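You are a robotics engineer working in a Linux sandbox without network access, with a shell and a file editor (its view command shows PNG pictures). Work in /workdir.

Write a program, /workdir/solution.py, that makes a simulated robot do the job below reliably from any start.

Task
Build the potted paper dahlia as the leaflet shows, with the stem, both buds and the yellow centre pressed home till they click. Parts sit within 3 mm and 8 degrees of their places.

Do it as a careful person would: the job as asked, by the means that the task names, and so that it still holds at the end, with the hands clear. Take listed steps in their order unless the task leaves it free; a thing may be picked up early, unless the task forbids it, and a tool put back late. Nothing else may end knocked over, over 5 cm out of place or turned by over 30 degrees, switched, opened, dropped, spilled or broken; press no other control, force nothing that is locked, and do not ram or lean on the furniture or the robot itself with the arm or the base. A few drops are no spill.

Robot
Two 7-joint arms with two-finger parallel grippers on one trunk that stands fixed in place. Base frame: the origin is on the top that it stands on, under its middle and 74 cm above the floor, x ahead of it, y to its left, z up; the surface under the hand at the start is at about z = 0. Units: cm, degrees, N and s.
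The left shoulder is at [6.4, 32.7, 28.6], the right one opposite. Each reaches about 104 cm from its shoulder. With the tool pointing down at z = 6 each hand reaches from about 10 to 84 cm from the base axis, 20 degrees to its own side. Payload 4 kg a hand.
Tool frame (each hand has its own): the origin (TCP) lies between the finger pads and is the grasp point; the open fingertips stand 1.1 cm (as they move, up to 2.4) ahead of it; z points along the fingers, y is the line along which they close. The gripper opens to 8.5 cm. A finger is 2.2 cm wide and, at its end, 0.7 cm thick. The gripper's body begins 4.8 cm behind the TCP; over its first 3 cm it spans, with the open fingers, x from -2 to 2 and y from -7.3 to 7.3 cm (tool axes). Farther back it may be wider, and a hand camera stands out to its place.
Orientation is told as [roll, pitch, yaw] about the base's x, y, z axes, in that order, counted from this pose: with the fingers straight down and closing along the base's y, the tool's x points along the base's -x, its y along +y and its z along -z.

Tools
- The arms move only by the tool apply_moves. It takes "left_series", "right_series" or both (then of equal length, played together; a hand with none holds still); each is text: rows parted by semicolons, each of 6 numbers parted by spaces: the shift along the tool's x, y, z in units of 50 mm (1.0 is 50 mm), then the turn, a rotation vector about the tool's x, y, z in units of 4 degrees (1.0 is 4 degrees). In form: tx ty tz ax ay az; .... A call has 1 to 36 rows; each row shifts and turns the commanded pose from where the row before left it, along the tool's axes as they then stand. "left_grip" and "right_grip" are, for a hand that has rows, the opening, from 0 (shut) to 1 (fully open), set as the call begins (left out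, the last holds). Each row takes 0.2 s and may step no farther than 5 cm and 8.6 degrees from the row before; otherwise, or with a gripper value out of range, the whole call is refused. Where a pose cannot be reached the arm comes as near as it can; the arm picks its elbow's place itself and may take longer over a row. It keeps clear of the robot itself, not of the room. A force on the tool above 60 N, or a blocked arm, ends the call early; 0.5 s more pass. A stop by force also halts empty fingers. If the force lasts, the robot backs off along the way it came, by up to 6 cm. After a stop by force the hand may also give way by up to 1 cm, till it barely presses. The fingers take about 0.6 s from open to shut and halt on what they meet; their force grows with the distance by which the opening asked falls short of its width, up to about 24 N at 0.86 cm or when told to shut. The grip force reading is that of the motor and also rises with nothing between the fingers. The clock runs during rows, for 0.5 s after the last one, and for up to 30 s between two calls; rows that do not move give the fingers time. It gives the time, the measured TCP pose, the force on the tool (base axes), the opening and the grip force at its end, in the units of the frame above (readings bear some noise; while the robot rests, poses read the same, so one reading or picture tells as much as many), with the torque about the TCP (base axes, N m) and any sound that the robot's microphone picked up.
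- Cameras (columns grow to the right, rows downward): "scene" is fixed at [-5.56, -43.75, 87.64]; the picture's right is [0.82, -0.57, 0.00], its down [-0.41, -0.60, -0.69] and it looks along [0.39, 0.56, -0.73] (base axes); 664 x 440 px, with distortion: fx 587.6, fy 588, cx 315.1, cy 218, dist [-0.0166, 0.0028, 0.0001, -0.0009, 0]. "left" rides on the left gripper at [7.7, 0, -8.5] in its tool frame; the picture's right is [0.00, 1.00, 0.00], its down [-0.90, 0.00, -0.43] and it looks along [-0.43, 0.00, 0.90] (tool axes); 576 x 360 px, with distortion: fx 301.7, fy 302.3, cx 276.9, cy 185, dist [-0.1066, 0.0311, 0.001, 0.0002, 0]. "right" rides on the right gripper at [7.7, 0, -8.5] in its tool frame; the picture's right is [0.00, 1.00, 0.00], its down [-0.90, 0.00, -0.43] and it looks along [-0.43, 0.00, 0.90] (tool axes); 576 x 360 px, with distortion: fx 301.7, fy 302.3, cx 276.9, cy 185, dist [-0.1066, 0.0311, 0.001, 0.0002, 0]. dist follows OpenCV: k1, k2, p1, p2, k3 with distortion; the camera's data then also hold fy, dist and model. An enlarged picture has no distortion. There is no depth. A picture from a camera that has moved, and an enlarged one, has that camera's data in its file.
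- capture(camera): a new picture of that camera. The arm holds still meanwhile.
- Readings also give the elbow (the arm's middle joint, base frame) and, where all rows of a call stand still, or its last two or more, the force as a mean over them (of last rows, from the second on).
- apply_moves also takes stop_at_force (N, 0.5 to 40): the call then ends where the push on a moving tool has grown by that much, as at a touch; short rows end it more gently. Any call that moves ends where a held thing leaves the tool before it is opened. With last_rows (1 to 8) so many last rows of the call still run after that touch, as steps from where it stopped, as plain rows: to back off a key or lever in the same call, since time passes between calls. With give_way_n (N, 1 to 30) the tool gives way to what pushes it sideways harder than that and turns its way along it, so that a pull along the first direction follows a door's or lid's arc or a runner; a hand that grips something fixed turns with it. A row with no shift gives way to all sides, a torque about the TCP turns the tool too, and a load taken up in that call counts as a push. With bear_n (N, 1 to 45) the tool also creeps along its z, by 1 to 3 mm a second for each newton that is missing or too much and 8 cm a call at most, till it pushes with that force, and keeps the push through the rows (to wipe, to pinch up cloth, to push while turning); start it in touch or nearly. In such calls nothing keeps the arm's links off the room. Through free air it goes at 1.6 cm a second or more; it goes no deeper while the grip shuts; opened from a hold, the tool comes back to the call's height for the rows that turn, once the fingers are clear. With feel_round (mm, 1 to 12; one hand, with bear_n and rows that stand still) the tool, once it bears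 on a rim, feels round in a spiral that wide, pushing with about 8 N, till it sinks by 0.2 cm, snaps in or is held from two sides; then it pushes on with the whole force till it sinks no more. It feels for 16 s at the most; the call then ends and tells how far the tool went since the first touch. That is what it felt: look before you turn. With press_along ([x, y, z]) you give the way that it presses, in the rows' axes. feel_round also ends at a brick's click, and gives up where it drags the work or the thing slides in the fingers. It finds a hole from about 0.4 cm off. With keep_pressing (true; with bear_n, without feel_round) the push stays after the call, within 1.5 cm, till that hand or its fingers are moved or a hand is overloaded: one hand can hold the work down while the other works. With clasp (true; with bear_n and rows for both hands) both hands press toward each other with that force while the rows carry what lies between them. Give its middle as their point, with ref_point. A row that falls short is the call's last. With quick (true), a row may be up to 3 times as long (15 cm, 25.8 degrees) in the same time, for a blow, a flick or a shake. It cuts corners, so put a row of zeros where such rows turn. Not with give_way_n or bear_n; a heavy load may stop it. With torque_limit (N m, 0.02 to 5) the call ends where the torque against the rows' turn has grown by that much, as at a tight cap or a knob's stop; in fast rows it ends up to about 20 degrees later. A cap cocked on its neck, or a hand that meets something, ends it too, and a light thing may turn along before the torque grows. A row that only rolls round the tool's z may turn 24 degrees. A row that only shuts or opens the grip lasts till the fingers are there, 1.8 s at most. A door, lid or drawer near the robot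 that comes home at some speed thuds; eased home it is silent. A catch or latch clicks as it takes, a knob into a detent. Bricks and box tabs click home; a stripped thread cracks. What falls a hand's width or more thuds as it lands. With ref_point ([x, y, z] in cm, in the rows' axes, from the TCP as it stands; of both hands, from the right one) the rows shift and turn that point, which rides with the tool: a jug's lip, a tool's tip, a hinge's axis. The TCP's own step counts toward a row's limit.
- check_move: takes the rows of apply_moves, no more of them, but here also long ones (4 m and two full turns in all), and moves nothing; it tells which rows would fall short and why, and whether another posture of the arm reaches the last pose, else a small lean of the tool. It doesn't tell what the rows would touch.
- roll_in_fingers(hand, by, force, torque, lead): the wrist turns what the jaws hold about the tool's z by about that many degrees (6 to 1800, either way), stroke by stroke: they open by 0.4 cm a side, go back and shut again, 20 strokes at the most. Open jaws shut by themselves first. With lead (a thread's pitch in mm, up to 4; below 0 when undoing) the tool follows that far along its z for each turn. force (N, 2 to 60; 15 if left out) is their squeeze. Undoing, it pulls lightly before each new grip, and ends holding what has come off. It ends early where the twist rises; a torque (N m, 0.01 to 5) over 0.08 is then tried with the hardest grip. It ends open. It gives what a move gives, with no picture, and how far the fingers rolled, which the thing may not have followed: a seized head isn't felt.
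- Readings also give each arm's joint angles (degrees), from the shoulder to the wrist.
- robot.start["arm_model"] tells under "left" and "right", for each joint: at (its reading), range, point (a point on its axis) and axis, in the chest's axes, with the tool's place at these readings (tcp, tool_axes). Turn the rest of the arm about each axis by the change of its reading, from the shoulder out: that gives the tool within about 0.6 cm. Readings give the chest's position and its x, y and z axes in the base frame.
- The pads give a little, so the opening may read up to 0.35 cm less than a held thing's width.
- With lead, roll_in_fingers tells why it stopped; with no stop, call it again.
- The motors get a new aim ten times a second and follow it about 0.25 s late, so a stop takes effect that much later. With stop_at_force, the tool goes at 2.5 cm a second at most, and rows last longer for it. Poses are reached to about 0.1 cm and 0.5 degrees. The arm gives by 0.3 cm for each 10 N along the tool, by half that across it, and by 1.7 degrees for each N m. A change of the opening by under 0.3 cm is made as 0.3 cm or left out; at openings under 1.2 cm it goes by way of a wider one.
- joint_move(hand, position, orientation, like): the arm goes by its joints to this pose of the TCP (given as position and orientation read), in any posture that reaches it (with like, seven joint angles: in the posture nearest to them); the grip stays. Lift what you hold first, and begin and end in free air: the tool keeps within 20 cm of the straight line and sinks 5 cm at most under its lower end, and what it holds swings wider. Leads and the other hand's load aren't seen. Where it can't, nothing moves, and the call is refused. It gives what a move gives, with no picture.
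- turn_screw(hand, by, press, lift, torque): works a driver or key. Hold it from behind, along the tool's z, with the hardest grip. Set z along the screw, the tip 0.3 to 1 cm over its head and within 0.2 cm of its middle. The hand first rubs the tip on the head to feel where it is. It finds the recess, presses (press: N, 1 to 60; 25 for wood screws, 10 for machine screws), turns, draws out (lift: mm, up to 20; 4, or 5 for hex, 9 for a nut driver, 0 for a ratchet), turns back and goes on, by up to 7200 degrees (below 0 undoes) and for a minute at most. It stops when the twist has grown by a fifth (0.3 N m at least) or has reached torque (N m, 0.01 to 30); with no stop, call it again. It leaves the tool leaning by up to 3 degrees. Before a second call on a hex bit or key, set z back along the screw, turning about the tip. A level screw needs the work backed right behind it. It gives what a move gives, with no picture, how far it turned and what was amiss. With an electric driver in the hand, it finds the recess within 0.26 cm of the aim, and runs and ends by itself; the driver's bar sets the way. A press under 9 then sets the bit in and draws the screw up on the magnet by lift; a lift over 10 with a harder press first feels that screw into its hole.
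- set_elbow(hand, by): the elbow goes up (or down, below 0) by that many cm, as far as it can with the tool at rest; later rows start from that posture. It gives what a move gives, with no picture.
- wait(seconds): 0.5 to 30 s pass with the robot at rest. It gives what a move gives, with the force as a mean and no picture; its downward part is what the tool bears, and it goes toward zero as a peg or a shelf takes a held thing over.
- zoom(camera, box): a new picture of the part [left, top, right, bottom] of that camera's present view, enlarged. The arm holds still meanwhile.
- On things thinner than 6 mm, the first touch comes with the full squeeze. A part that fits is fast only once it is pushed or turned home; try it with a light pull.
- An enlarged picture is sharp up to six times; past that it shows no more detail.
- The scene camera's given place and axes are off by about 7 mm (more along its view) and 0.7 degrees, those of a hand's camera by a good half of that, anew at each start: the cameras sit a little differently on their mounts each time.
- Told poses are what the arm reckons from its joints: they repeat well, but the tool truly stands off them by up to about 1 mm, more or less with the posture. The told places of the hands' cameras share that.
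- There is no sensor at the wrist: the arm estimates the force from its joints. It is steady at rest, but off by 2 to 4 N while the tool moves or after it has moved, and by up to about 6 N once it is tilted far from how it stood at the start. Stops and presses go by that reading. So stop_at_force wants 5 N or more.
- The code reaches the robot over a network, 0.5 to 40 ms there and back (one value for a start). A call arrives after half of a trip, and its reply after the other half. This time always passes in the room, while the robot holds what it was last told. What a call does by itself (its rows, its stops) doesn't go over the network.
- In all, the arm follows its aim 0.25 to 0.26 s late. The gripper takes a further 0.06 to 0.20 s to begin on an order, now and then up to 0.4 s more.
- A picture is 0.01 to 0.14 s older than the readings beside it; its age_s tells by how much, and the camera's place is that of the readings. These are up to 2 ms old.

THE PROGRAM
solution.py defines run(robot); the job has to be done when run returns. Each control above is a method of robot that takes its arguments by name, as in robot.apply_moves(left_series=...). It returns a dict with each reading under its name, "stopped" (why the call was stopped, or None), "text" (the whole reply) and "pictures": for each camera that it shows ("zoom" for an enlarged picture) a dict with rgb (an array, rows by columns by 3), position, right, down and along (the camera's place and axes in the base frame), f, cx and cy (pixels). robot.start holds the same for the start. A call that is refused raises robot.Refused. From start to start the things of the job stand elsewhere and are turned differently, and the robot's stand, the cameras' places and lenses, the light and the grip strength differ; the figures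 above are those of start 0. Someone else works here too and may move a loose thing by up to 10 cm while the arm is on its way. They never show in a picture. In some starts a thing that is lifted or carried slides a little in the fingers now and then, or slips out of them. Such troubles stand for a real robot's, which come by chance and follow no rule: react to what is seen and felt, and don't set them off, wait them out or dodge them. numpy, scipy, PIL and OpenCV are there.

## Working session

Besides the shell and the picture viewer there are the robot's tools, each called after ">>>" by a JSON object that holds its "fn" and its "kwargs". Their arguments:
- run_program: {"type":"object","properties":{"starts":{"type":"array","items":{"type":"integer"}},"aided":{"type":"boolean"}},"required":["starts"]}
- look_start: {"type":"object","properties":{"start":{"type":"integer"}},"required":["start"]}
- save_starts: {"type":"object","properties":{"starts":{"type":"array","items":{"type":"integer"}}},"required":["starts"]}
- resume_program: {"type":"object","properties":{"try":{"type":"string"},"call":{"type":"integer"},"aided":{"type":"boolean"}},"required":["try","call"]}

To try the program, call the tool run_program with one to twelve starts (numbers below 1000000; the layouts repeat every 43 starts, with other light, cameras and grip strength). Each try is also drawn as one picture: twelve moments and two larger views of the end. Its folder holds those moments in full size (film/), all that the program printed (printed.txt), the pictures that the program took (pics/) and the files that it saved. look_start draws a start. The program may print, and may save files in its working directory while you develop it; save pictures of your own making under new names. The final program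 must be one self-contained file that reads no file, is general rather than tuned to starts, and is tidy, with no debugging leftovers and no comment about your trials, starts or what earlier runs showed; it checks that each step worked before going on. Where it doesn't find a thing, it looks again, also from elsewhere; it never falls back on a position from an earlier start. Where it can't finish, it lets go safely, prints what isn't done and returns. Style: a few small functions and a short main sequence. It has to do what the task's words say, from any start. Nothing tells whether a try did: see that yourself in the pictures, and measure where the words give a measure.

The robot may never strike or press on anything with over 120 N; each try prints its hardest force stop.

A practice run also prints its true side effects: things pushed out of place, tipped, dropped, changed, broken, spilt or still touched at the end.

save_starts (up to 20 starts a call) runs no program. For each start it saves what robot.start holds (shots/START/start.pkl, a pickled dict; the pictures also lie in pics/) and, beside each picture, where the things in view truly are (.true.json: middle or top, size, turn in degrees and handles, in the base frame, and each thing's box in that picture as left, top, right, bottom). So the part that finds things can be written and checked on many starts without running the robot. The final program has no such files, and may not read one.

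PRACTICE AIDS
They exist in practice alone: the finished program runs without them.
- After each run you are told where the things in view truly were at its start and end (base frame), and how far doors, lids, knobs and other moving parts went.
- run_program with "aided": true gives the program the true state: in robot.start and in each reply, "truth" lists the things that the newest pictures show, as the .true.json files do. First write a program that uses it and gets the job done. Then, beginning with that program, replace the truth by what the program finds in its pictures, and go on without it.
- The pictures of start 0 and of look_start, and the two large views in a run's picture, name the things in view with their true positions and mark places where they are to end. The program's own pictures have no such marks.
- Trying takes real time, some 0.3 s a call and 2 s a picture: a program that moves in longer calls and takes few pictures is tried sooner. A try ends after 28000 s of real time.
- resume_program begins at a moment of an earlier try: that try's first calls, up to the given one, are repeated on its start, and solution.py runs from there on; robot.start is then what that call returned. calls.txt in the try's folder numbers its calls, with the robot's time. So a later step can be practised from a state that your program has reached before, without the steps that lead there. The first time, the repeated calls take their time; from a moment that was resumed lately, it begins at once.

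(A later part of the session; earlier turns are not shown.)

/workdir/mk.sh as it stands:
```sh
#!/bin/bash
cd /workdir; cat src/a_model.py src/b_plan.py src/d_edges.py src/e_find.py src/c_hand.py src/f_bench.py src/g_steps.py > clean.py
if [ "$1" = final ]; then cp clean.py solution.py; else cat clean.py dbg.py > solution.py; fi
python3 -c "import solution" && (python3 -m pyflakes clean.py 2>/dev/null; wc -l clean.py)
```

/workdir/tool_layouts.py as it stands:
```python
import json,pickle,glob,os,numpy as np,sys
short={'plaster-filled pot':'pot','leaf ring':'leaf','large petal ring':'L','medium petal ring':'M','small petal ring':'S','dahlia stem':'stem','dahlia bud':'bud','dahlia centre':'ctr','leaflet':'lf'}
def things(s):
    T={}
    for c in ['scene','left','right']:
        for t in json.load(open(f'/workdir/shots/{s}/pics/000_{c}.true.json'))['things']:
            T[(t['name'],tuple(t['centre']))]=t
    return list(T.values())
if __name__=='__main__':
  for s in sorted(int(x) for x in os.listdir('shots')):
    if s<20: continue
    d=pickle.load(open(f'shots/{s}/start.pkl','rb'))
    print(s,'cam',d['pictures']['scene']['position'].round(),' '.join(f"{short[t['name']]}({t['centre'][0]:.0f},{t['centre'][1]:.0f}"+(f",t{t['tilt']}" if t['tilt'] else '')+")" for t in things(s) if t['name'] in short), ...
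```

```bash
cd /workdir && cat src/c_hand.py src/f_bench.py src/g_steps.py
```

```text
# ---------------------------------------------------------------- a hand and its camera

TOOL_DOWN = np.diag([-1.0, 1.0, -1.0])
FULL_GAP = 8.5
STILL = np.zeros((1, 6))
CAMERA = np.array([7.7, 0, -8.5]), turn(Y, -25.5) @ turn(UP, 90)  # its place and axes on the tool, as built
PICTURE, LENS_MIDDLE, LENS_FOCUS = np.array([576, 360]), np.array([277, 185]), 302


class Hand:
    """One arm. It keeps the pose that it was last told, since rows count from there."""

    def __init__(self, robot, side):
        self.robot, self.side, self.name = robot, side, "left" if side > 0 else "right"
        self.reply, self.parked = robot.start, False
        self.aim = self.pose()
        self.mount, self.wood = CAMERA, None
        self.load = None

    def read(self, what):
        return np.array(self.reply[f"{self.name}_{what}"])

    def pose(self):
        told = Rotation.from_euler("xyz", self.read("orientation"), degrees=True)
        return self.read("position"), told.as_matrix() @ TOOL_DOWN

    def note(self, reply):
        """Takes in the reply to a move; false if the move was stopped."""
        self.reply, self.parked = reply, False
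        if reply["stopped"]:
            self.aim = self.pose()
            if "left the tool" in reply["stopped"] and self.load:
                kind, self.load = self.load.kind, None
                raise Trouble(f"the {kind.name} slipped out of the fingers")
        return not reply["stopped"]

    def play(self, rows, gap=None, **how):
        if gap is not None:
            how[f"{self.name}_grip"] = gap / FULL_GAP
        how[f"{self.name}_series"] = "; ".join(" ".join(f"{v:.5f}" for v in row) for row in rows)
        return self.note(self.robot.apply_moves(**how))

    def follow(self, path, axes, step, **how):
        """Goes straight through the places of a path while turning to `axes`; false if it was stopped."""
        position, turned = self.aim
        rows = []
        for place in np.atleast_2d(path):
            spin = Rotation.from_matrix(turned.T @ axes).as_rotvec(degrees=True)
            count = int(max(np.linalg.norm(place - position) / step, np.linalg.norm(spin) / 6)) + 1
            for i in range(count):
                now = turned @ Rotation.from_rotvec(spin * i / count, degrees=True).as_matrix()
                rows.append(np.r_[now.T @ (place - position) / 5, spin / 4] / count)
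            position, turned = place, axes
        self.aim = position, axes
        return all(self.play(rows[i:i + 36], **how) for i in range(0, len(rows), 36))

    def move(self, path, axes=None, step=3.5, **how):
        """Follows a path through free air."""
        done = self.follow(path, self.aim[1] if axes is None else axes, step, **how)
        position, axes = self.pose()
        if not done or np.linalg.norm(position - self.aim[0]) > 0.6 or min(np.diag(axes.T @ self.aim[1])) < 0.999:
            self.aim = position, axes
            raise Trouble(f"the {self.name} arm did not get where it was to go")

    def touch(self, goal, step=0.15):
        """Goes slowly to a place unless it meets something first; gives how far short of it it stands."""
        self.follow(goal, self.aim[1], step, stop_at_force=6)
        return np.linalg.norm(self.read("position") - goal)

    def press(self, force, rows=10, **how):
        """Bears straight down and then eases off; true if something clicked."""
        down = (self.aim[1].T @ -UP).tolist()
        self.play(STILL.repeat(rows, 0), bear_n=force, press_along=down, **how)
        clicked = "snap" in self.reply.get("heard", "")
        self.play(STILL.repeat(6, 0), bear_n=1, press_along=down)
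        self.aim = self.pose()
        return clicked

    def grip(self, gap):
        self.play(STILL, gap)
        return self.read("finger_gap")

    def rise(self, height=CRUISE):
        position, axes = self.aim
        if position[2] < height - 11:
            self.move(ways_down(self.side, position[None], axes[None], UP, height)[0, 3::-1])
        elif position[2] < height - 1:
            self.move(np.r_[position[:2], height])

    def travel(self, position, axes, joints=None, direct=False):
        """Goes by the joints to a pose at cruising height; by way of one in easy reach if it has to."""
        if joints is None:
            postures = arm_postures(self.side, position, axes, SWIVELS)[0]
            margin = np.minimum(postures - JOINT_LOW, JOINT_HIGH - postures).min(-1)
            joints = postures[(np.minimum(margin, 20) - np.abs(SWIVELS) / 10).argmax()]
        told = Rotation.from_matrix(axes @ TOOL_DOWN).as_euler("xyz", degrees=True)
        try:
            reply = self.robot.joint_move(hand=self.name, position=position.tolist(), orientation=told.tolist(),
                                          like=joints.tolist())
        except self.robot.Refused as refusal:
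            if direct:
                raise Trouble(f"the {self.name} arm found no way: {refusal}")
            self.travel(np.array([40, 25 * self.side, 45.0]), turn(UP, 90 * self.side) @ TOOL_DOWN, direct=True)
            return self.travel(position, axes, joints, direct=True)
        self.aim = position, axes
        if not self.note(reply):
            raise Trouble(f"the {self.name} arm was stopped on its way")

    def park(self):
        if not self.parked:
            self.rise()
            self.travel(PARK * (1, self.side, 1), turn(UP, 90 * self.side) @ TOOL_DOWN)
            self.parked = True

    def zoom(self, box):
        return self.robot.zoom(camera=self.name, box=[int(v) for v in box])["pictures"]["zoom"]

    def look(self, points=None, margin=0):
        """A view of all that the camera sees, or an enlarged one of some points and a margin round them."""
        position, axes = self.pose()
        eye, frame = position + axes @ self.mount[0], axes @ self.mount[1]
        middle = half = PICTURE / 2
        if points is not None:
            ahead = (np.atleast_2d(points) - eye) @ frame
            slopes = ahead[:, :2] / ahead[:, 2:]
            pixels = LENS_MIDDLE + LENS_FOCUS * slopes / (1 + 0.1 * (slopes ** 2).sum(1, keepdims=True))
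            reach = np.ptp(pixels, axis=0) / 2 + LENS_FOCUS * margin / ahead[:, 2].mean()
            half = half * np.clip((reach / half).max(), 1 / 6, 1)
            middle = np.clip((pixels.min(0) + pixels.max(0)) / 2, half, PICTURE - half)
        return View(self.zoom(np.r_[middle - half, middle + half]), eye, frame, self.wood)

    def calibrate(self):
        """Above the table, with open fingers: learns how the camera sits on the hand and how it shows the wood."""
        self.mount = fit_camera(View(self.zoom((80, 130, 480, 360)), *CAMERA, None))
        view = self.look()
        pixels = view.pixels(TABLE[(abs(TABLE[:, 0] - 32) < 20) & (abs(TABLE[:, 1]) < 55)])
        self.wood = np.median(view.sample(view.tints, pixels[view.shows(pixels)]), 0)


# ---------------------------------------------------------------- keeping track of the table

# Places to look from: the hand's side, x, y towards that side, and the way its camera faces. The first four see it all.
LOOKOUTS = [(side, x, y, yaw) for group in ([(34, 8, 90), (34, 40, 90)], [(34, 36, -90), (40, 16, 180), (22, 20, 0)],
                                            [(42, 50, 180), (22, 50, 0), (48, 12, 90), (20, 22, 90)])
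            for side in (1, -1) for x, y, yaw in group]
GOOD_MATCH = 0.27


@dataclass(eq=False)
class Part:
    kind: Kind
    pose: Pose


def outline(kind, pose):
    """Two points between which a part's fitted edges lie."""
    return pose.at([1.3, 1.3] if kind in RINGS else [0, kind.length])


def measure(hand, kind, guess, slack, spins=(0,)):
    """The pose of a part that rests within about `slack` of a guess, from an enlarged picture; and how well it fits."""
    ends = outline(kind, guess)
    view, middle = hand.look(ends, 1.4 + 2 * slack), ends.mean(0)
    free = freedoms([slack * X, slack * Y, 0.04 * UP], [30 * slack * UP] if guess.lies() else [])
    guesses = [Pose(middle + spin @ (guess.foot - middle), spin @ guess.axis) for spin in turn(UP, spins)]
    return max((fit_round([view], SHAPES[kind], pose, middle, free) for pose in guesses), key=lambda found: found[1])


class Bench:
    """The two hands, and what is known of the things on the table."""

    def __init__(self, robot):
        self.hands = {side: Hand(robot, side) for side in (1, -1)}
        self.done = 0               # so many parts are built in
        self.loose = []             # the other parts, as far as they have been seen
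        self.pot = self.row = None  # the pot's middle, and the direction of its row of sockets
        self.sockets = [1, -1]      # the side sockets that are free
        self.leaflet, self.block = [], []

    def seats(self, kind):
        return [Pose(self.pot + SOCKET_PITCH * n * self.row + kind.seat * UP, UP)
                for n in (self.sockets if kind is BUD else [0])]

    def posts(self, done, without=None):
        """The obstacles as they stand once so many parts are built in."""
        posts = self.leaflet + self.block
        for part in self.loose:
            if part is not without and part.kind in ORDER[done:]:
                posts += part_posts(part.kind, part.pose)
        if self.pot is not None:
            posts += part_posts(POT, Pose(self.pot, UP))
            for kind in set(ORDER[:done]):
                places = [n for n in (1, -1) if done > 2 or n not in self.sockets] if kind is BUD else [0]
                for n in places:
                    posts += part_posts(kind, Pose(self.pot + SOCKET_PITCH * n * self.row + kind.seat * UP, UP))
        return posts

    def posts_at_seat(self, kind, done, without=None):
        """The same, less the flower for the parts that go on top of it."""
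        return [post for post in self.posts(done, without) if kind in (STEM, BUD) or post[3] < 5]

    def lacks(self, kind):
        if kind is POT:
            return self.pot is None
        known = self.loose + [hand.load for hand in self.hands.values() if hand.load]
        return sum(part.kind is kind for part in known) < ORDER[self.done:].count(kind)

    def use(self, side):
        """A hand at cruising height, with the other one out of its way."""
        self.hands[-side].park()
        self.hands[side].rise()
        return self.hands[side]

    def scan(self, hand):
        """Looks, from where a hand is, for all that is missing."""
        view = hand.look()
        for kind in MARKS:
            for guess in sightings(view, kind) if self.lacks(kind) else ():
                room = clearance(guess.at(np.array([1.0])), 0, ROBOT_POSTS + self.posts(self.done))[0]
                if self.lacks(kind) and (room > 0.3 or kind is STEM and room < 0 and self.block):
                    self.examine(hand, view, kind, guess)
        return view

    def examine(self, hand, view, kind, guess):
        """Takes note of a thing if a closer look bears out that it is of this kind."""
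        if kind is POT:
            middle, row, match = fit_pot(hand.look(guess.at(POT.length), 7), guess.foot, 0.4, np.arange(0, 180, 20))
            if match > GOOD_MATCH:
                self.pot, self.row = middle, row
            return
        pose, match = measure(hand, kind, guess, 0.5, np.arange(0, 360, 40) if kind is CENTRE else (0,))
        if match > GOOD_MATCH:
            self.loose.append(Part(kind, pose))
            if kind is STEM and not pose.lies():
                self.block = block_posts(pose.foot, fit_block(view, pose.foot))

    def look_from(self, side, x, y, yaw):
        hand = self.use(side)
        hand.travel(np.array([x, y * side, 42.0]), turn(UP, yaw * side) @ TOOL_DOWN)
        if hand.read("finger_gap") < FULL_GAP - 0.2:
            hand.grip(FULL_GAP)
        if hand.wood is None:
            hand.calibrate()
        return self.scan(hand)

    def survey(self):
        for hand in self.hands.values():
            hand.rise()
        for hand in sorted(self.hands.values(), key=lambda hand: -hand.side * hand.aim[0][1]):
            hand.park()
        self.leaflet = find_leaflet([self.look_from(*lookout) for lookout in LOOKOUTS[:4]])

    def find(self, kind):
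        """Looks from one place after another till no thing of this kind is missing."""
        for side, *lookout in LOOKOUTS:
            if self.lacks(kind) and not self.hands[side].load:
                self.look_from(side, *lookout)
        if self.lacks(kind):
            raise Trouble(f"the {kind.name} is nowhere to be seen")


# ---------------------------------------------------------------- taking, moving and building in

Load = namedtuple("Load", "kind held visit origin")  # a held part, its pose in the tool, and where it came from
ANY_LEAN = tuple(sign * lean for lean in (79, 65, 95, 55, 110, 45, 125) for sign in (-1, 1))
PRESS = {STEM: 30, BUD: 26, CENTRE: 24}


def tool_pose(axes, held, goal):
    """The pose of the tool, turned the least from `axes`, at which a part held so is at a goal."""
    axes = swing(axes @ held.axis, goal.axis) @ axes
    return goal.foot - axes @ held.foot, axes


def check_grip(hand):
    """Measures how the part lies in the fingers."""
    kind, held = hand.load[:2]
    position, axes = hand.pose()
    guess = Pose(position + axes @ held.foot, axes @ held.axis)
    view = hand.look(outline(kind, guess), 1.8)
    free = freedoms(axes.T * [[0.2], [0.05], [0.2]], axes.T * [[1.5], [4], [1.5]])
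    pose, match = fit_round([view], SHAPES[kind], guess, guess.at(kind.hold), free)
    if match < 0.2:
        raise Trouble(f"the {kind.name} does not lie in the fingers as it should")
    hand.load = hand.load._replace(held=Pose((pose.foot - position) @ axes, pose.axis @ axes))


def take(bench, part, held, visit):
    """Takes a part from the table and lifts it to cruising height."""
    kind, hand = part.kind, bench.use(visit.side)
    hand.travel(visit.path[0], visit.axes, visit.joints)
    hand.move(visit.path[1:4], gap=kind.opening)
    pose, match = measure(hand, kind, part.pose, 0.3)
    bench.loose.remove(part)
    if match < GOOD_MATCH:
        hand.move(visit.path[2::-1], gap=FULL_GAP)
        bench.scan(hand)
        raise Trouble(f"the {kind.name} is no longer where it was")
    position, axes = tool_pose(visit.axes, held, pose)
    way = unit(visit.path[4] - visit.path[5])
    hand.move(position + 4 * way, axes)
    if hand.touch(position + 0.8 * way, step=0.5) > 0.3 or hand.touch(position - 0.12 * way * (kind in RINGS)) > 0.5:
        raise Trouble(f"something is in the way of the fingers at the {kind.name}")
    if hand.reply["stopped"]:
        hand.move(hand.aim[0] + 0.05 * way)
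    if abs(hand.grip(0) - kind.width + 0.1) > 0.4:
        raise Trouble(f"the fingers missed the {kind.name}")
    hand.load = Load(kind, Pose((pose.foot - hand.pose()[0]) @ axes, held.axis), visit, pose)
    hand.move(position + 4 * way, step=1.5)
    hand.move(visit.path[3::-1])
    check_grip(hand)


def carry(hand, goals, posts, on_table=False):
    """Brings the held part to 10 cm from the goal that is easiest to reach; gives that goal and the visit."""
    kind, held = hand.load[:2]
    visit, goal = min(((plan_visit(hand.side, kind, held, goal, posts, on_table), goal) for goal in goals),
                      key=lambda plan: plan[0].cost)
    if not np.isfinite(visit.cost):
        raise Trouble(f"the {kind.name} can't be brought to its place as it is held")
    hand.travel(visit.path[0], visit.axes, visit.joints)
    hand.move(visit.path[1:4])
    return goal, visit


def let_go(hand):
    kind, hand.load = hand.load.kind, None
    hand.grip(kind.opening)


def put_down(bench, hand, spot, visit):
    """From 10 cm above a spot, sets the held part down on the table."""
    kind = hand.load.kind
    position, axes = tool_pose(hand.aim[1], hand.load.held, spot)
    way = unit(visit.path[4] - visit.path[5])
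    hand.move(position + 4 * way, axes)
    if hand.touch(position + 0.8 * way, step=0.5) < 0.3:
        hand.touch(position - 0.1 * way)
    let_go(hand)
    hand.move(hand.aim[0] + 4 * way, step=1.5)
    hand.move(visit.path[3::-1], gap=FULL_GAP)
    bench.scan(hand)


def plan_part(bench, part, done):
    """The best (cost, how it is held, visit) for building in a part once so many others are in."""
    grasps = plan_grasps(part.kind, part.pose, bench.posts(done, part), part.kind.leans)
    return plan_transfer(part.kind, grasps, bench.seats(part.kind), bench.posts_at_seat(part.kind, done, part))


def free_spots(bench, part):
    """Poses on open table from which a part could be built in, the roomiest first."""
    kind, done = part.kind, max(ORDER.index(part.kind), bench.done)
    posts = [(x, y, radius, 0, 30) for x, y, radius, _, _ in bench.posts(done, part) + bench.posts(bench.done, part)]
    places = np.stack(np.meshgrid(np.arange(22, 50, 3.0), np.arange(-39, 40, 3.0), 0), -1).reshape(-1, 3)
    room = np.minimum(clearance(places + UP, kind.radius, posts + ROBOT_POSTS), 9)
    room -= np.linalg.norm(places - (35, bench.pot[1] / 2, 0), axis=1) / 15
    middle = part.pose.at(kind.length / 2) * (1, 1, 0)
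    for place in places[np.argsort(-room)[:12:2]]:
        for spin in turn(UP, [0, 60, -60, 120, -120, 180] if part.pose.lies() else [0]):
            spot = Pose(place + spin @ (part.pose.foot - middle), spin @ part.pose.axis)
            if plan_part(bench, Part(kind, spot), done)[0] < 15:
                yield spot


def make_room(bench):
    """Moves each part that could not be built in from where it lies, when its turn comes, onto open table."""
    for part in list(bench.loose):
        if part.kind is STEM and not part.pose.lies():
            continue
        if plan_part(bench, part, max(ORDER.index(part.kind), bench.done))[0] > 25:
            posts = bench.posts(bench.done, part)
            grasps = list(plan_grasps(part.kind, part.pose, posts, ANY_LEAN if part.pose.lies() else part.kind.leans))
            for spot in free_spots(bench, part) if grasps else ():
                cost, held, visit = plan_transfer(part.kind, grasps, [spot], posts, on_table=True)
                if np.isfinite(cost):
                    take(bench, part, held, visit)
                    hand = bench.hands[visit.side]
                    put_down(bench, hand, *carry(hand, [spot], posts, on_table=True))
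                    break


def sight_seat(hand, seat, mouth):
    """Measures where the socket or the dowel's tip is, from just above it; gives the seat below it."""
    kind = hand.load.kind
    tip, (hover, axes) = np.r_[seat.foot[:2], mouth], hand.aim
    if kind in RINGS:
        views = []
        for side in (1, -1):
            hand.move(tip - axes @ (6.5, 10.5 * side, 8.5))
            views.append(hand.look([tip, seat.foot], 1.8))
        hand.move(hover)
    else:
        views = [hand.look(tip, 2)]
    shape, lean = (SOCKET, 0.01) if kind in (STEM, BUD) else (dowel(kind.seat), 0.6)
    free = freedoms([0.35 * X, 0.35 * Y, 0.05 * UP], [lean * X, lean * Y])
    pose, match = fit_round(views, shape, Pose(tip * (1, 1, 0), UP), tip, free)
    return Pose(np.r_[pose.at(mouth)[:2], kind.seat], UP), match


def enter(bench, hand, seat):
    """Gets the held part into its socket, or onto the dowel, and as far down as it goes freely."""
    kind = hand.load.kind
    mouth = POT.length if kind in (STEM, BUD) else DOWEL_TOP
    depth = mouth - kind.seat
    for _ in range(3):
        position, axes = tool_pose(hand.aim[1], hand.load.held, seat)
        hand.move(position + (depth + 3) * UP, axes)
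        expected, (seat, match) = seat, sight_seat(hand, seat, mouth)
        if match < 0.2:
            bench.pot = None
            raise Trouble("the pot is no longer where it was")
        bench.pot = bench.pot + seat.foot - expected.foot
        check_grip(hand)
        position, axes = tool_pose(hand.aim[1], hand.load.held, seat)
        hand.move(position + (depth + 0.6) * UP, axes, step=1.5)
        left = hand.touch(position - 0.1 * UP) - 0.1
        if left > depth - 0.5:
            hand.press(9, rows=3, feel_round=5)
            left = hand.aim[0][2] - position[2]
        if left < depth - 0.5:
            return left
        hand.move(hand.aim[0] + 1.5 * UP, step=1.5)
    raise Trouble(f"the {kind.name} does not go in")


def build_in(bench, kind):
    """Fetches the next part and sets it in its place."""
    for wanted in (POT, kind):
        bench.find(wanted)
    make_room(bench)
    bench.find(kind)
    plans = [(*plan_part(bench, part, bench.done), part) for part in bench.loose if part.kind is kind]
    cost, held, visit, part = min(plans, key=lambda plan: plan[0])
    if not np.isfinite(cost):
        raise Trouble(f"no hand can bring the {kind.name} to its place")
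    take(bench, part, held, visit)
    hand = bench.hands[visit.side]
    seat, visit = carry(hand, bench.seats(kind), bench.posts_at_seat(kind, bench.done))
    socket = round((seat.foot - bench.pot) @ bench.row / SOCKET_PITCH)
    left = enter(bench, hand, seat)
    home = hand.press(PRESS[kind]) or hand.press(PRESS[kind] + 8) if kind in PRESS else left < 0.3
    let_go(hand)
    hand.move(hand.aim[0] + (4 if kind is BUD else 8) * UP, step=1.5)
    hand.move(visit.path[3::-1])
    if not home:
        print("NOT HOME", kind.name)
    bench.done += 1
    if socket:
        bench.sockets.remove(socket)


def recover(bench):
    """Puts back what a hand still holds, and lifts both hands clear."""
    for hand in bench.hands.values():
        if hand.load:
            visit, origin = hand.load.visit, hand.load.origin
            hand.rise()
            hand.travel(visit.path[0], visit.axes, visit.joints)
            hand.move(visit.path[1:4])
            put_down(bench, hand, origin, visit)
        elif not hand.parked:
            hand.grip(np.clip(hand.read("finger_gap") + 0.7, 2.4, FULL_GAP))
            hand.rise()


def run(robot):
    bench = Bench(robot)
    bench.survey()
    troubles = 0
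    while bench.done < len(ORDER) and troubles < 6:
        try:
            build_in(bench, ORDER[bench.done])
        except Trouble as trouble:
            print(trouble)
            troubles += 1
            recover(bench)
    for hand in bench.hands.values():
        hand.park()
    if bench.done < len(ORDER):
        print("not built in:", ", ".join(kind.name for kind in ORDER[bench.done:]))
```

```bash
cd /workdir && cat dbg.py t_room.py; ls runs | tail -30
```

```text
# ================= development logging =================
import pickle as _pk, functools as _ft, time as _tm, traceback as _tb
_S=dict(n=0,truth={},ctx=[],t=0,calls=0,views=[])
_NAMES={'dahlia stem':STEM,'dahlia bud':BUD,'leaf ring':LEAF,'large petal ring':LARGE,'medium petal ring':MEDIUM,'small petal ring':SMALL,'dahlia centre':CENTRE,'plaster-filled pot':POT}
def _log(*a):
    with open('log.txt','a') as f: print(f"[{_S['calls']:3d} {_S['t']:4.0f}]",*a,file=f)
def _r(v,n=2): return '('+' '.join(f'{x:.{n}f}' for x in np.atleast_1d(v))+')'
class _Spy:
    def __init__(s,r): s._r=r; s.start=r.start; s.Refused=r.Refused
    def __getattr__(s,name):
        def f(**k):
            try: d=getattr(s._r,name)(**k)
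            except s._r.Refused as e: _S['calls']+=1; _log('REFUSED',name,str(e)[:150]); raise
            _S['calls']+=1; _S['t']=d.get('time_s',_S['t'])
            if 'pictures' in d and d['pictures']: _S['truth']=d.get('truth') or []
            h='left' if any(x.startswith('left') for x in k) or k.get('hand')=='left' else 'right'
            if name!='zoom' and (d['stopped'] or d.get('heard') or 'bear_n' in k and k['bear_n']>1 or 'stop_at_force' in k):
                _log('   ',h,{a:b for a,b in k.items() if a in('bear_n','feel_round','stop_at_force')},_r(d[h+'_position']),'F',_r(d[h+'_wrist_force'],0),'gap',d[h+'_finger_gap'],'heard',d.get('heard'),'|',str(d['stopped'])[:110],*[f'{a}={b}' for a,b in d.items() if 'felt' in a or 'feel' in a])
            return d
        return f
_look=Hand.look
def _look2(self,points=None,margin=0):
    v=_look(self,points,margin); _S['n']+=1; v.n=_S['n']; v.truth=_S['truth']; v.tool=self.pose()
    _pk.dump(dict(rgb=v.rgb.astype(np.uint8),f=v.focus,cx=v.middle[0],cy=v.middle[1],eye=v.eye,axes=v.axes,wood=v.wood,truth=v.truth,pose=v.tool,hand=self.name,ctx=list(_S['ctx']),load=self.load and (self.load.kind.name,*self.load.held)),open(f'v{v.n:03d}.pkl','wb'))
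    return v
Hand.look=_look2
def _true(name,near):
    T=[t for t in _S['truth'] if _NAMES.get(t['name']) is name]
    return min(T,key=lambda t:np.linalg.norm(t['centre']-near)) if T else None
_fr=fit_round
def fit_round(views,shape,pose,pivot,free):
    p,q=_fr(views,shape,pose,pivot,free); k=[k for k,s in SHAPES.items() if s is shape]
    with open('fits.pkl','ab') as f: _pk.dump(dict(views=[v.n for v in views],shape=tuple(shape),guess=tuple(pose),pivot=pivot,free=free,pose=tuple(p),match=q,ctx=list(_S['ctx'])),f)
    _S['fit']=(views[-1].n,p,q); return p,q
def _cmp(kind,p):
    c=p.at(kind.length/2); t=_true(kind,c)
    return f"mid {_r(c)} tilt {angle(p.axis,UP):.0f} az {np.degrees(np.arctan2(-p.axis[1],-p.axis[0])):.0f}"+(f" ERR {_r(c-t['centre'])} tilt {t['tilt']} yaw {t['yaw']}" if t else '')
def _wrap(name,after=None,before=None):
    f=globals()[name]
    def g(*a,**k):
        _S['ctx'].append(name)
        try:
            if before: before(*a,**k)
            r=f(*a,**k)
            if after: after(r,*a,**k)
            return r
        except Trouble as e:
            if not getattr(e,'seen',0): _log('TROUBLE',name,e); e.seen=1
            raise
        finally: _S['ctx'].pop()
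    globals()[name]=g
_wrap('measure',lambda r,h,k,g,s,*a:_log(f"measure v{_S['n']}",h.name,k.name,s,f'q {r[1]:.2f}',_cmp(k,r[0])))
def _cg(r,h):
    k,held=h.load[:2]; _log(f"grip v{_S['n']}",k.name,f"q {_S['fit'][2]:.2f}",'at',_r(held.at(k.hold)),'lean',_r([np.degrees(np.arctan2(-held.axis[0],-held.axis[2])),np.degrees(np.arcsin(held.axis[1]))],1),_cmp(k,_S['fit'][1]))
_wrap('check_grip',_cg)
def _ss(r,h,seat,mouth):
    t=_true(POT,seat.foot) if h.load.kind is STEM else _true(STEM,seat.foot) if h.load.kind is not BUD else None
    _log(f"seat v{_S['n']}",f'q {r[1]:.2f}',_r(r[0].foot),'moved',_r(r[0].foot-seat.foot),'ERR '+_r((r[0].foot-t['centre'])[:2])+f" tilt {t['tilt']}" if t else '')
_wrap('sight_seat',_ss)
_wrap('take',before=lambda b,p,held,v:_log('TAKE',p.kind.name,v.side,f'cost {v.cost:.1f} lean {np.degrees(np.arctan2(-held.axis[0],-held.axis[2])):.0f}',_r(v.path[-1],1)))
_wrap('carry',lambda r,*a,**k:_log(f'carried cost {r[1].cost:.1f}',_r(r[1].path[-1],1)))
_wrap('enter',lambda r,*a:_log('entered, left',r))
_wrap('fit_pot',lambda r,*a:_log(f"pot v{_S['n']}",_r(r[0]),_r(r[1]),f'q {r[2]:.2f}'))
_wrap('put_down',before=lambda b,h,s,v:_log('PUT DOWN',h.load.kind.name,_r(s.foot,1)))
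for _n in ('build_in','recover','make_room'): _wrap(_n)
_run=run
def run(robot):
    t0=_tm.time()
    try: _run(_Spy(robot))
    except Exception: _log(_tb.format_exc()); raise
    finally: _log('END real',round(_tm.time()-t0),'cpu',round(_tm.process_time()),'pictures',_S['n'])
import sys,time
import clean as c
from clean import *
from tool_layouts import things
NAMES={'dahlia stem':STEM,'dahlia bud':BUD,'leaf ring':LEAF,'large petal ring':LARGE,'medium petal ring':MEDIUM,'small petal ring':SMALL,'dahlia centre':CENTRE}
def tpose(t,k):
    az,ti=np.radians([t['yaw']+180,t['tilt']]); a=np.array([np.cos(az)*np.sin(ti),np.sin(az)*np.sin(ti),np.cos(ti)])
    p=np.array(t['centre'])-a*k.length/2; p[2]=RESTS.get(k,[(0,0)])[0][0]; return Pose(p,a)
def bench(s):
    b=Bench.__new__(Bench); T=things(s); pot=[t for t in T if 'pot' in t['name']][0]
    b.pot=np.array(pot['centre'])*[1,1,0]; b.row=turn(UP,pot['yaw'])@X; b.done=0; b.sockets=[1,-1]; b.leaflet=[];b.block=[]; b.hands={1:1,-1:-1}
    b.loose=[Part(NAMES[t['name']],tpose(t,NAMES[t['name']])) for t in T if t['name'] in NAMES]
    for t in T:
        if t['name']=='leaflet': k=turn(UP,t['yaw']+90)@X; b.leaflet=leaflet_posts(np.array(t['centre'])-9.65*k,k)
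        if t['name']=='drilled block': b.block=block_posts(np.array(t['centre']),turn(UP,t['yaw'])@X)
    return b
out=[]; cur={}
lean=lambda h:np.degrees(np.arctan2(-h.axis[0],-h.axis[2]))
def take(b,p,h,v): b.loose.remove(p); cur['k']=p.kind; out.append(f'[move {p.kind.name[:3]} {lean(h):.0f}/{v.cost:.0f}]')
c.take=take; c.carry=lambda h,g,p,on_table:(g[0],None); c.put_down=lambda b,h,s,v:b.loose.append(Part(cur['k'],s))
def layout(s):
    b=bench(s); out.clear(); t0=time.time()
    for k in ORDER:
        make_room(b)
        P=[(*plan_part(b,p,b.done),p) for p in b.loose if p.kind is k]
        if not P: out.append('absent'); b.done+=1; continue
        cost,h,v,p=min(P,key=lambda p:p[0]); b.loose.remove(p)
        if np.isfinite(cost):
            out.append(f"{k.name[:3]}:{'RL'[v.side>0]}{lean(h):.0f}/{cost:.0f}")
            if k is BUD: g=min(b.seats(k),key=lambda g:plan_visit(v.side,k,h,g,b.posts_at_seat(k,b.done),False).cost); b.sockets.remove(round((g.foot-b.pot)@b.row/3))
        else: out.append(k.name+':NONE')
        b.done+=1
    print(s,' '.join(out),f'{time.time()-t0:.0f}s',flush=True)
if __name__=='__main__':
    for s in map(int,sys.argv[1:]): layout(s)
020_start1
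020_start2
020_start3
020_start4
020_start5
020_start6
021_start1
021_start10
021_start2
021_start20
021_start22
021_start26
021_start3
021_start36
021_start37
021_start41
021_start5
021_start7
022_start43
022_start44
022_start45
022_start46
022_start47
022_start48
022_start49
022_start50
022_start51
022_start52
022_start53
022_start54
```

```bash
cd /workdir && ./mk.sh
```

```text
986 clean.py
```

>>> {"fn": "run_program", "kwargs": {"starts": [0,1], "aided": true}}

```text
start 0: the program ran to its end; ended at 355 s after 188 calls; force stops 0; side effects: none; picture: runs/023_start0/film.png
truly, at the start (base frame, cm): plaster-filled pot middle [41.1, 15.5, 3.8], turned -81.0 degrees; leaf ring middle [14.5, 50.9, 0.7], turned 18.0 degrees; large petal ring middle [25.0, -5.3, 1.3], turned -87.0 degrees; medium petal ring middle [45.7, 30.7, 1.6], turned -83.0 degrees; small petal ring middle [29.4, 26.1, 1.6], turned 118.0 degrees; dahlia stem middle [48.8, -11.9, 8.6], turned -81.0 degrees; dahlia bud middle [17.6, 8.4, 0.8], turned -126.0 degrees; dahlia bud middle [41.4, -23.4, 0.8], turned -40.0 degrees; dahlia centre middle [53.3, 4.4, 1.0], turned -155.0 degrees; drilled block middle [48.8, -11.9, 1.4], turned -81.0 degrees; leaflet middle [68.5, 19.8, 13.3], turned -84.0 degrees; dye tub middle [74.0, -21.0, 2.7], turned -80.0 degrees; dye tub middle [72.0, -26.5, 2.7], turned -115.0 degrees
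truly, at the end (base frame, cm): plaster-filled pot middle [41.1, 15.5, 3.8], turned -83.0 degrees; leaf ring middle [41.4, 15.7, 15.2], turned 43.0 degrees; large petal ring middle [41.1, 15.4, 17.2], turned -83.0 degrees; medium petal ring middle [42.0, 20.3, 19.1], turned -119.0 degrees; small petal ring middle [29.4, 26.1, 1.6], turned 118.0 degrees; dahlia stem middle [41.1, 15.5, 13.3], turned -92.0 degrees; dahlia bud middle [40.7, 18.5, 8.8], turned 64.0 degrees; dahlia centre middle [53.3, 4.4, 1.0], turned -155.0 degrees
NOT HOME leaf ring
the medium ring slipped out of the fingers
no hand can bring the medium ring to its place
no hand can bring the medium ring to its place
no hand can bring the medium ring to its place
no hand can bring the medium ring to its place
no hand can bring the medium ring to its place
not built in: medium ring, small ring, centre

start 1: the program ran to its end; ended at 688 s after 334 calls; force stops 0; side effects: dahlia bud0 broken; dahlia bud1 broken; dahlia small broken; picture: runs/023_start1/film.png
truly, at the start (base frame, cm): plaster-filled pot middle [28.8, -5.4, 3.8], turned 57.0 degrees; leaf ring middle [47.4, 39.8, 0.7], turned 97.0 degrees; large petal ring middle [22.1, -36.5, 1.3], turned -95.0 degrees; medium petal ring middle [39.2, 18.2, 1.6], turned -6.0 degrees; small petal ring middle [15.4, 6.8, 1.6], turned 116.0 degrees; dahlia stem middle [42.5, -25.0, 8.6], turned -90.0 degrees; dahlia bud middle [53.7, -1.4, 0.8], turned 102.0 degrees; dahlia bud middle [50.9, -19.2, 0.8], turned 9.0 degrees; dahlia centre middle [46.8, -2.3, 1.0], turned 64.0 degrees; leaflet middle [67.4, 4.4, 13.3], turned -92.0 degrees; dye tub middle [72.0, -41.5, 2.7], turned -115.0 degrees; plaster tub middle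 [73.0, -53.0, 4.0], turned -90.0 degrees; drilled block middle [42.5, -25.0, 1.4], turned -90.0 degrees; dye tub middle [74.0, -36.0, 2.7], turned -80.0 degrees; dye tub middle [67.0, -63.0, 2.7], turned -70.0 degrees; dye tub middle [75.0, -61.5, 2.7], turned -85.0 degrees
truly, at the end (base frame, cm): plaster-filled pot middle [28.7, -5.3, 3.8], turned 60.0 degrees; leaf ring middle [28.6, -4.9, 15.2], turned 113.0 degrees; large petal ring middle [28.6, -5.3, 17.2], turned -166.0 degrees; medium petal ring middle [28.7, -5.2, 18.9], turned 151.0 degrees; small petal ring middle [31.1, -3.9, 20.7], turned 134.0 degrees; dahlia stem middle [28.7, -5.3, 13.3], turned -133.0 degrees; dahlia bud middle [27.8, -7.2, 8.3], turned 137.0 degrees; dahlia bud middle [32.1, -1.0, 7.9], turned -27.0 degrees; dahlia centre middle [28.6, -5.3, 21.7], turned 86.0 degrees
NOT HOME bud
NOT HOME bud
the leaf ring does not go in
NOT HOME small ring
NOT HOME centre
```

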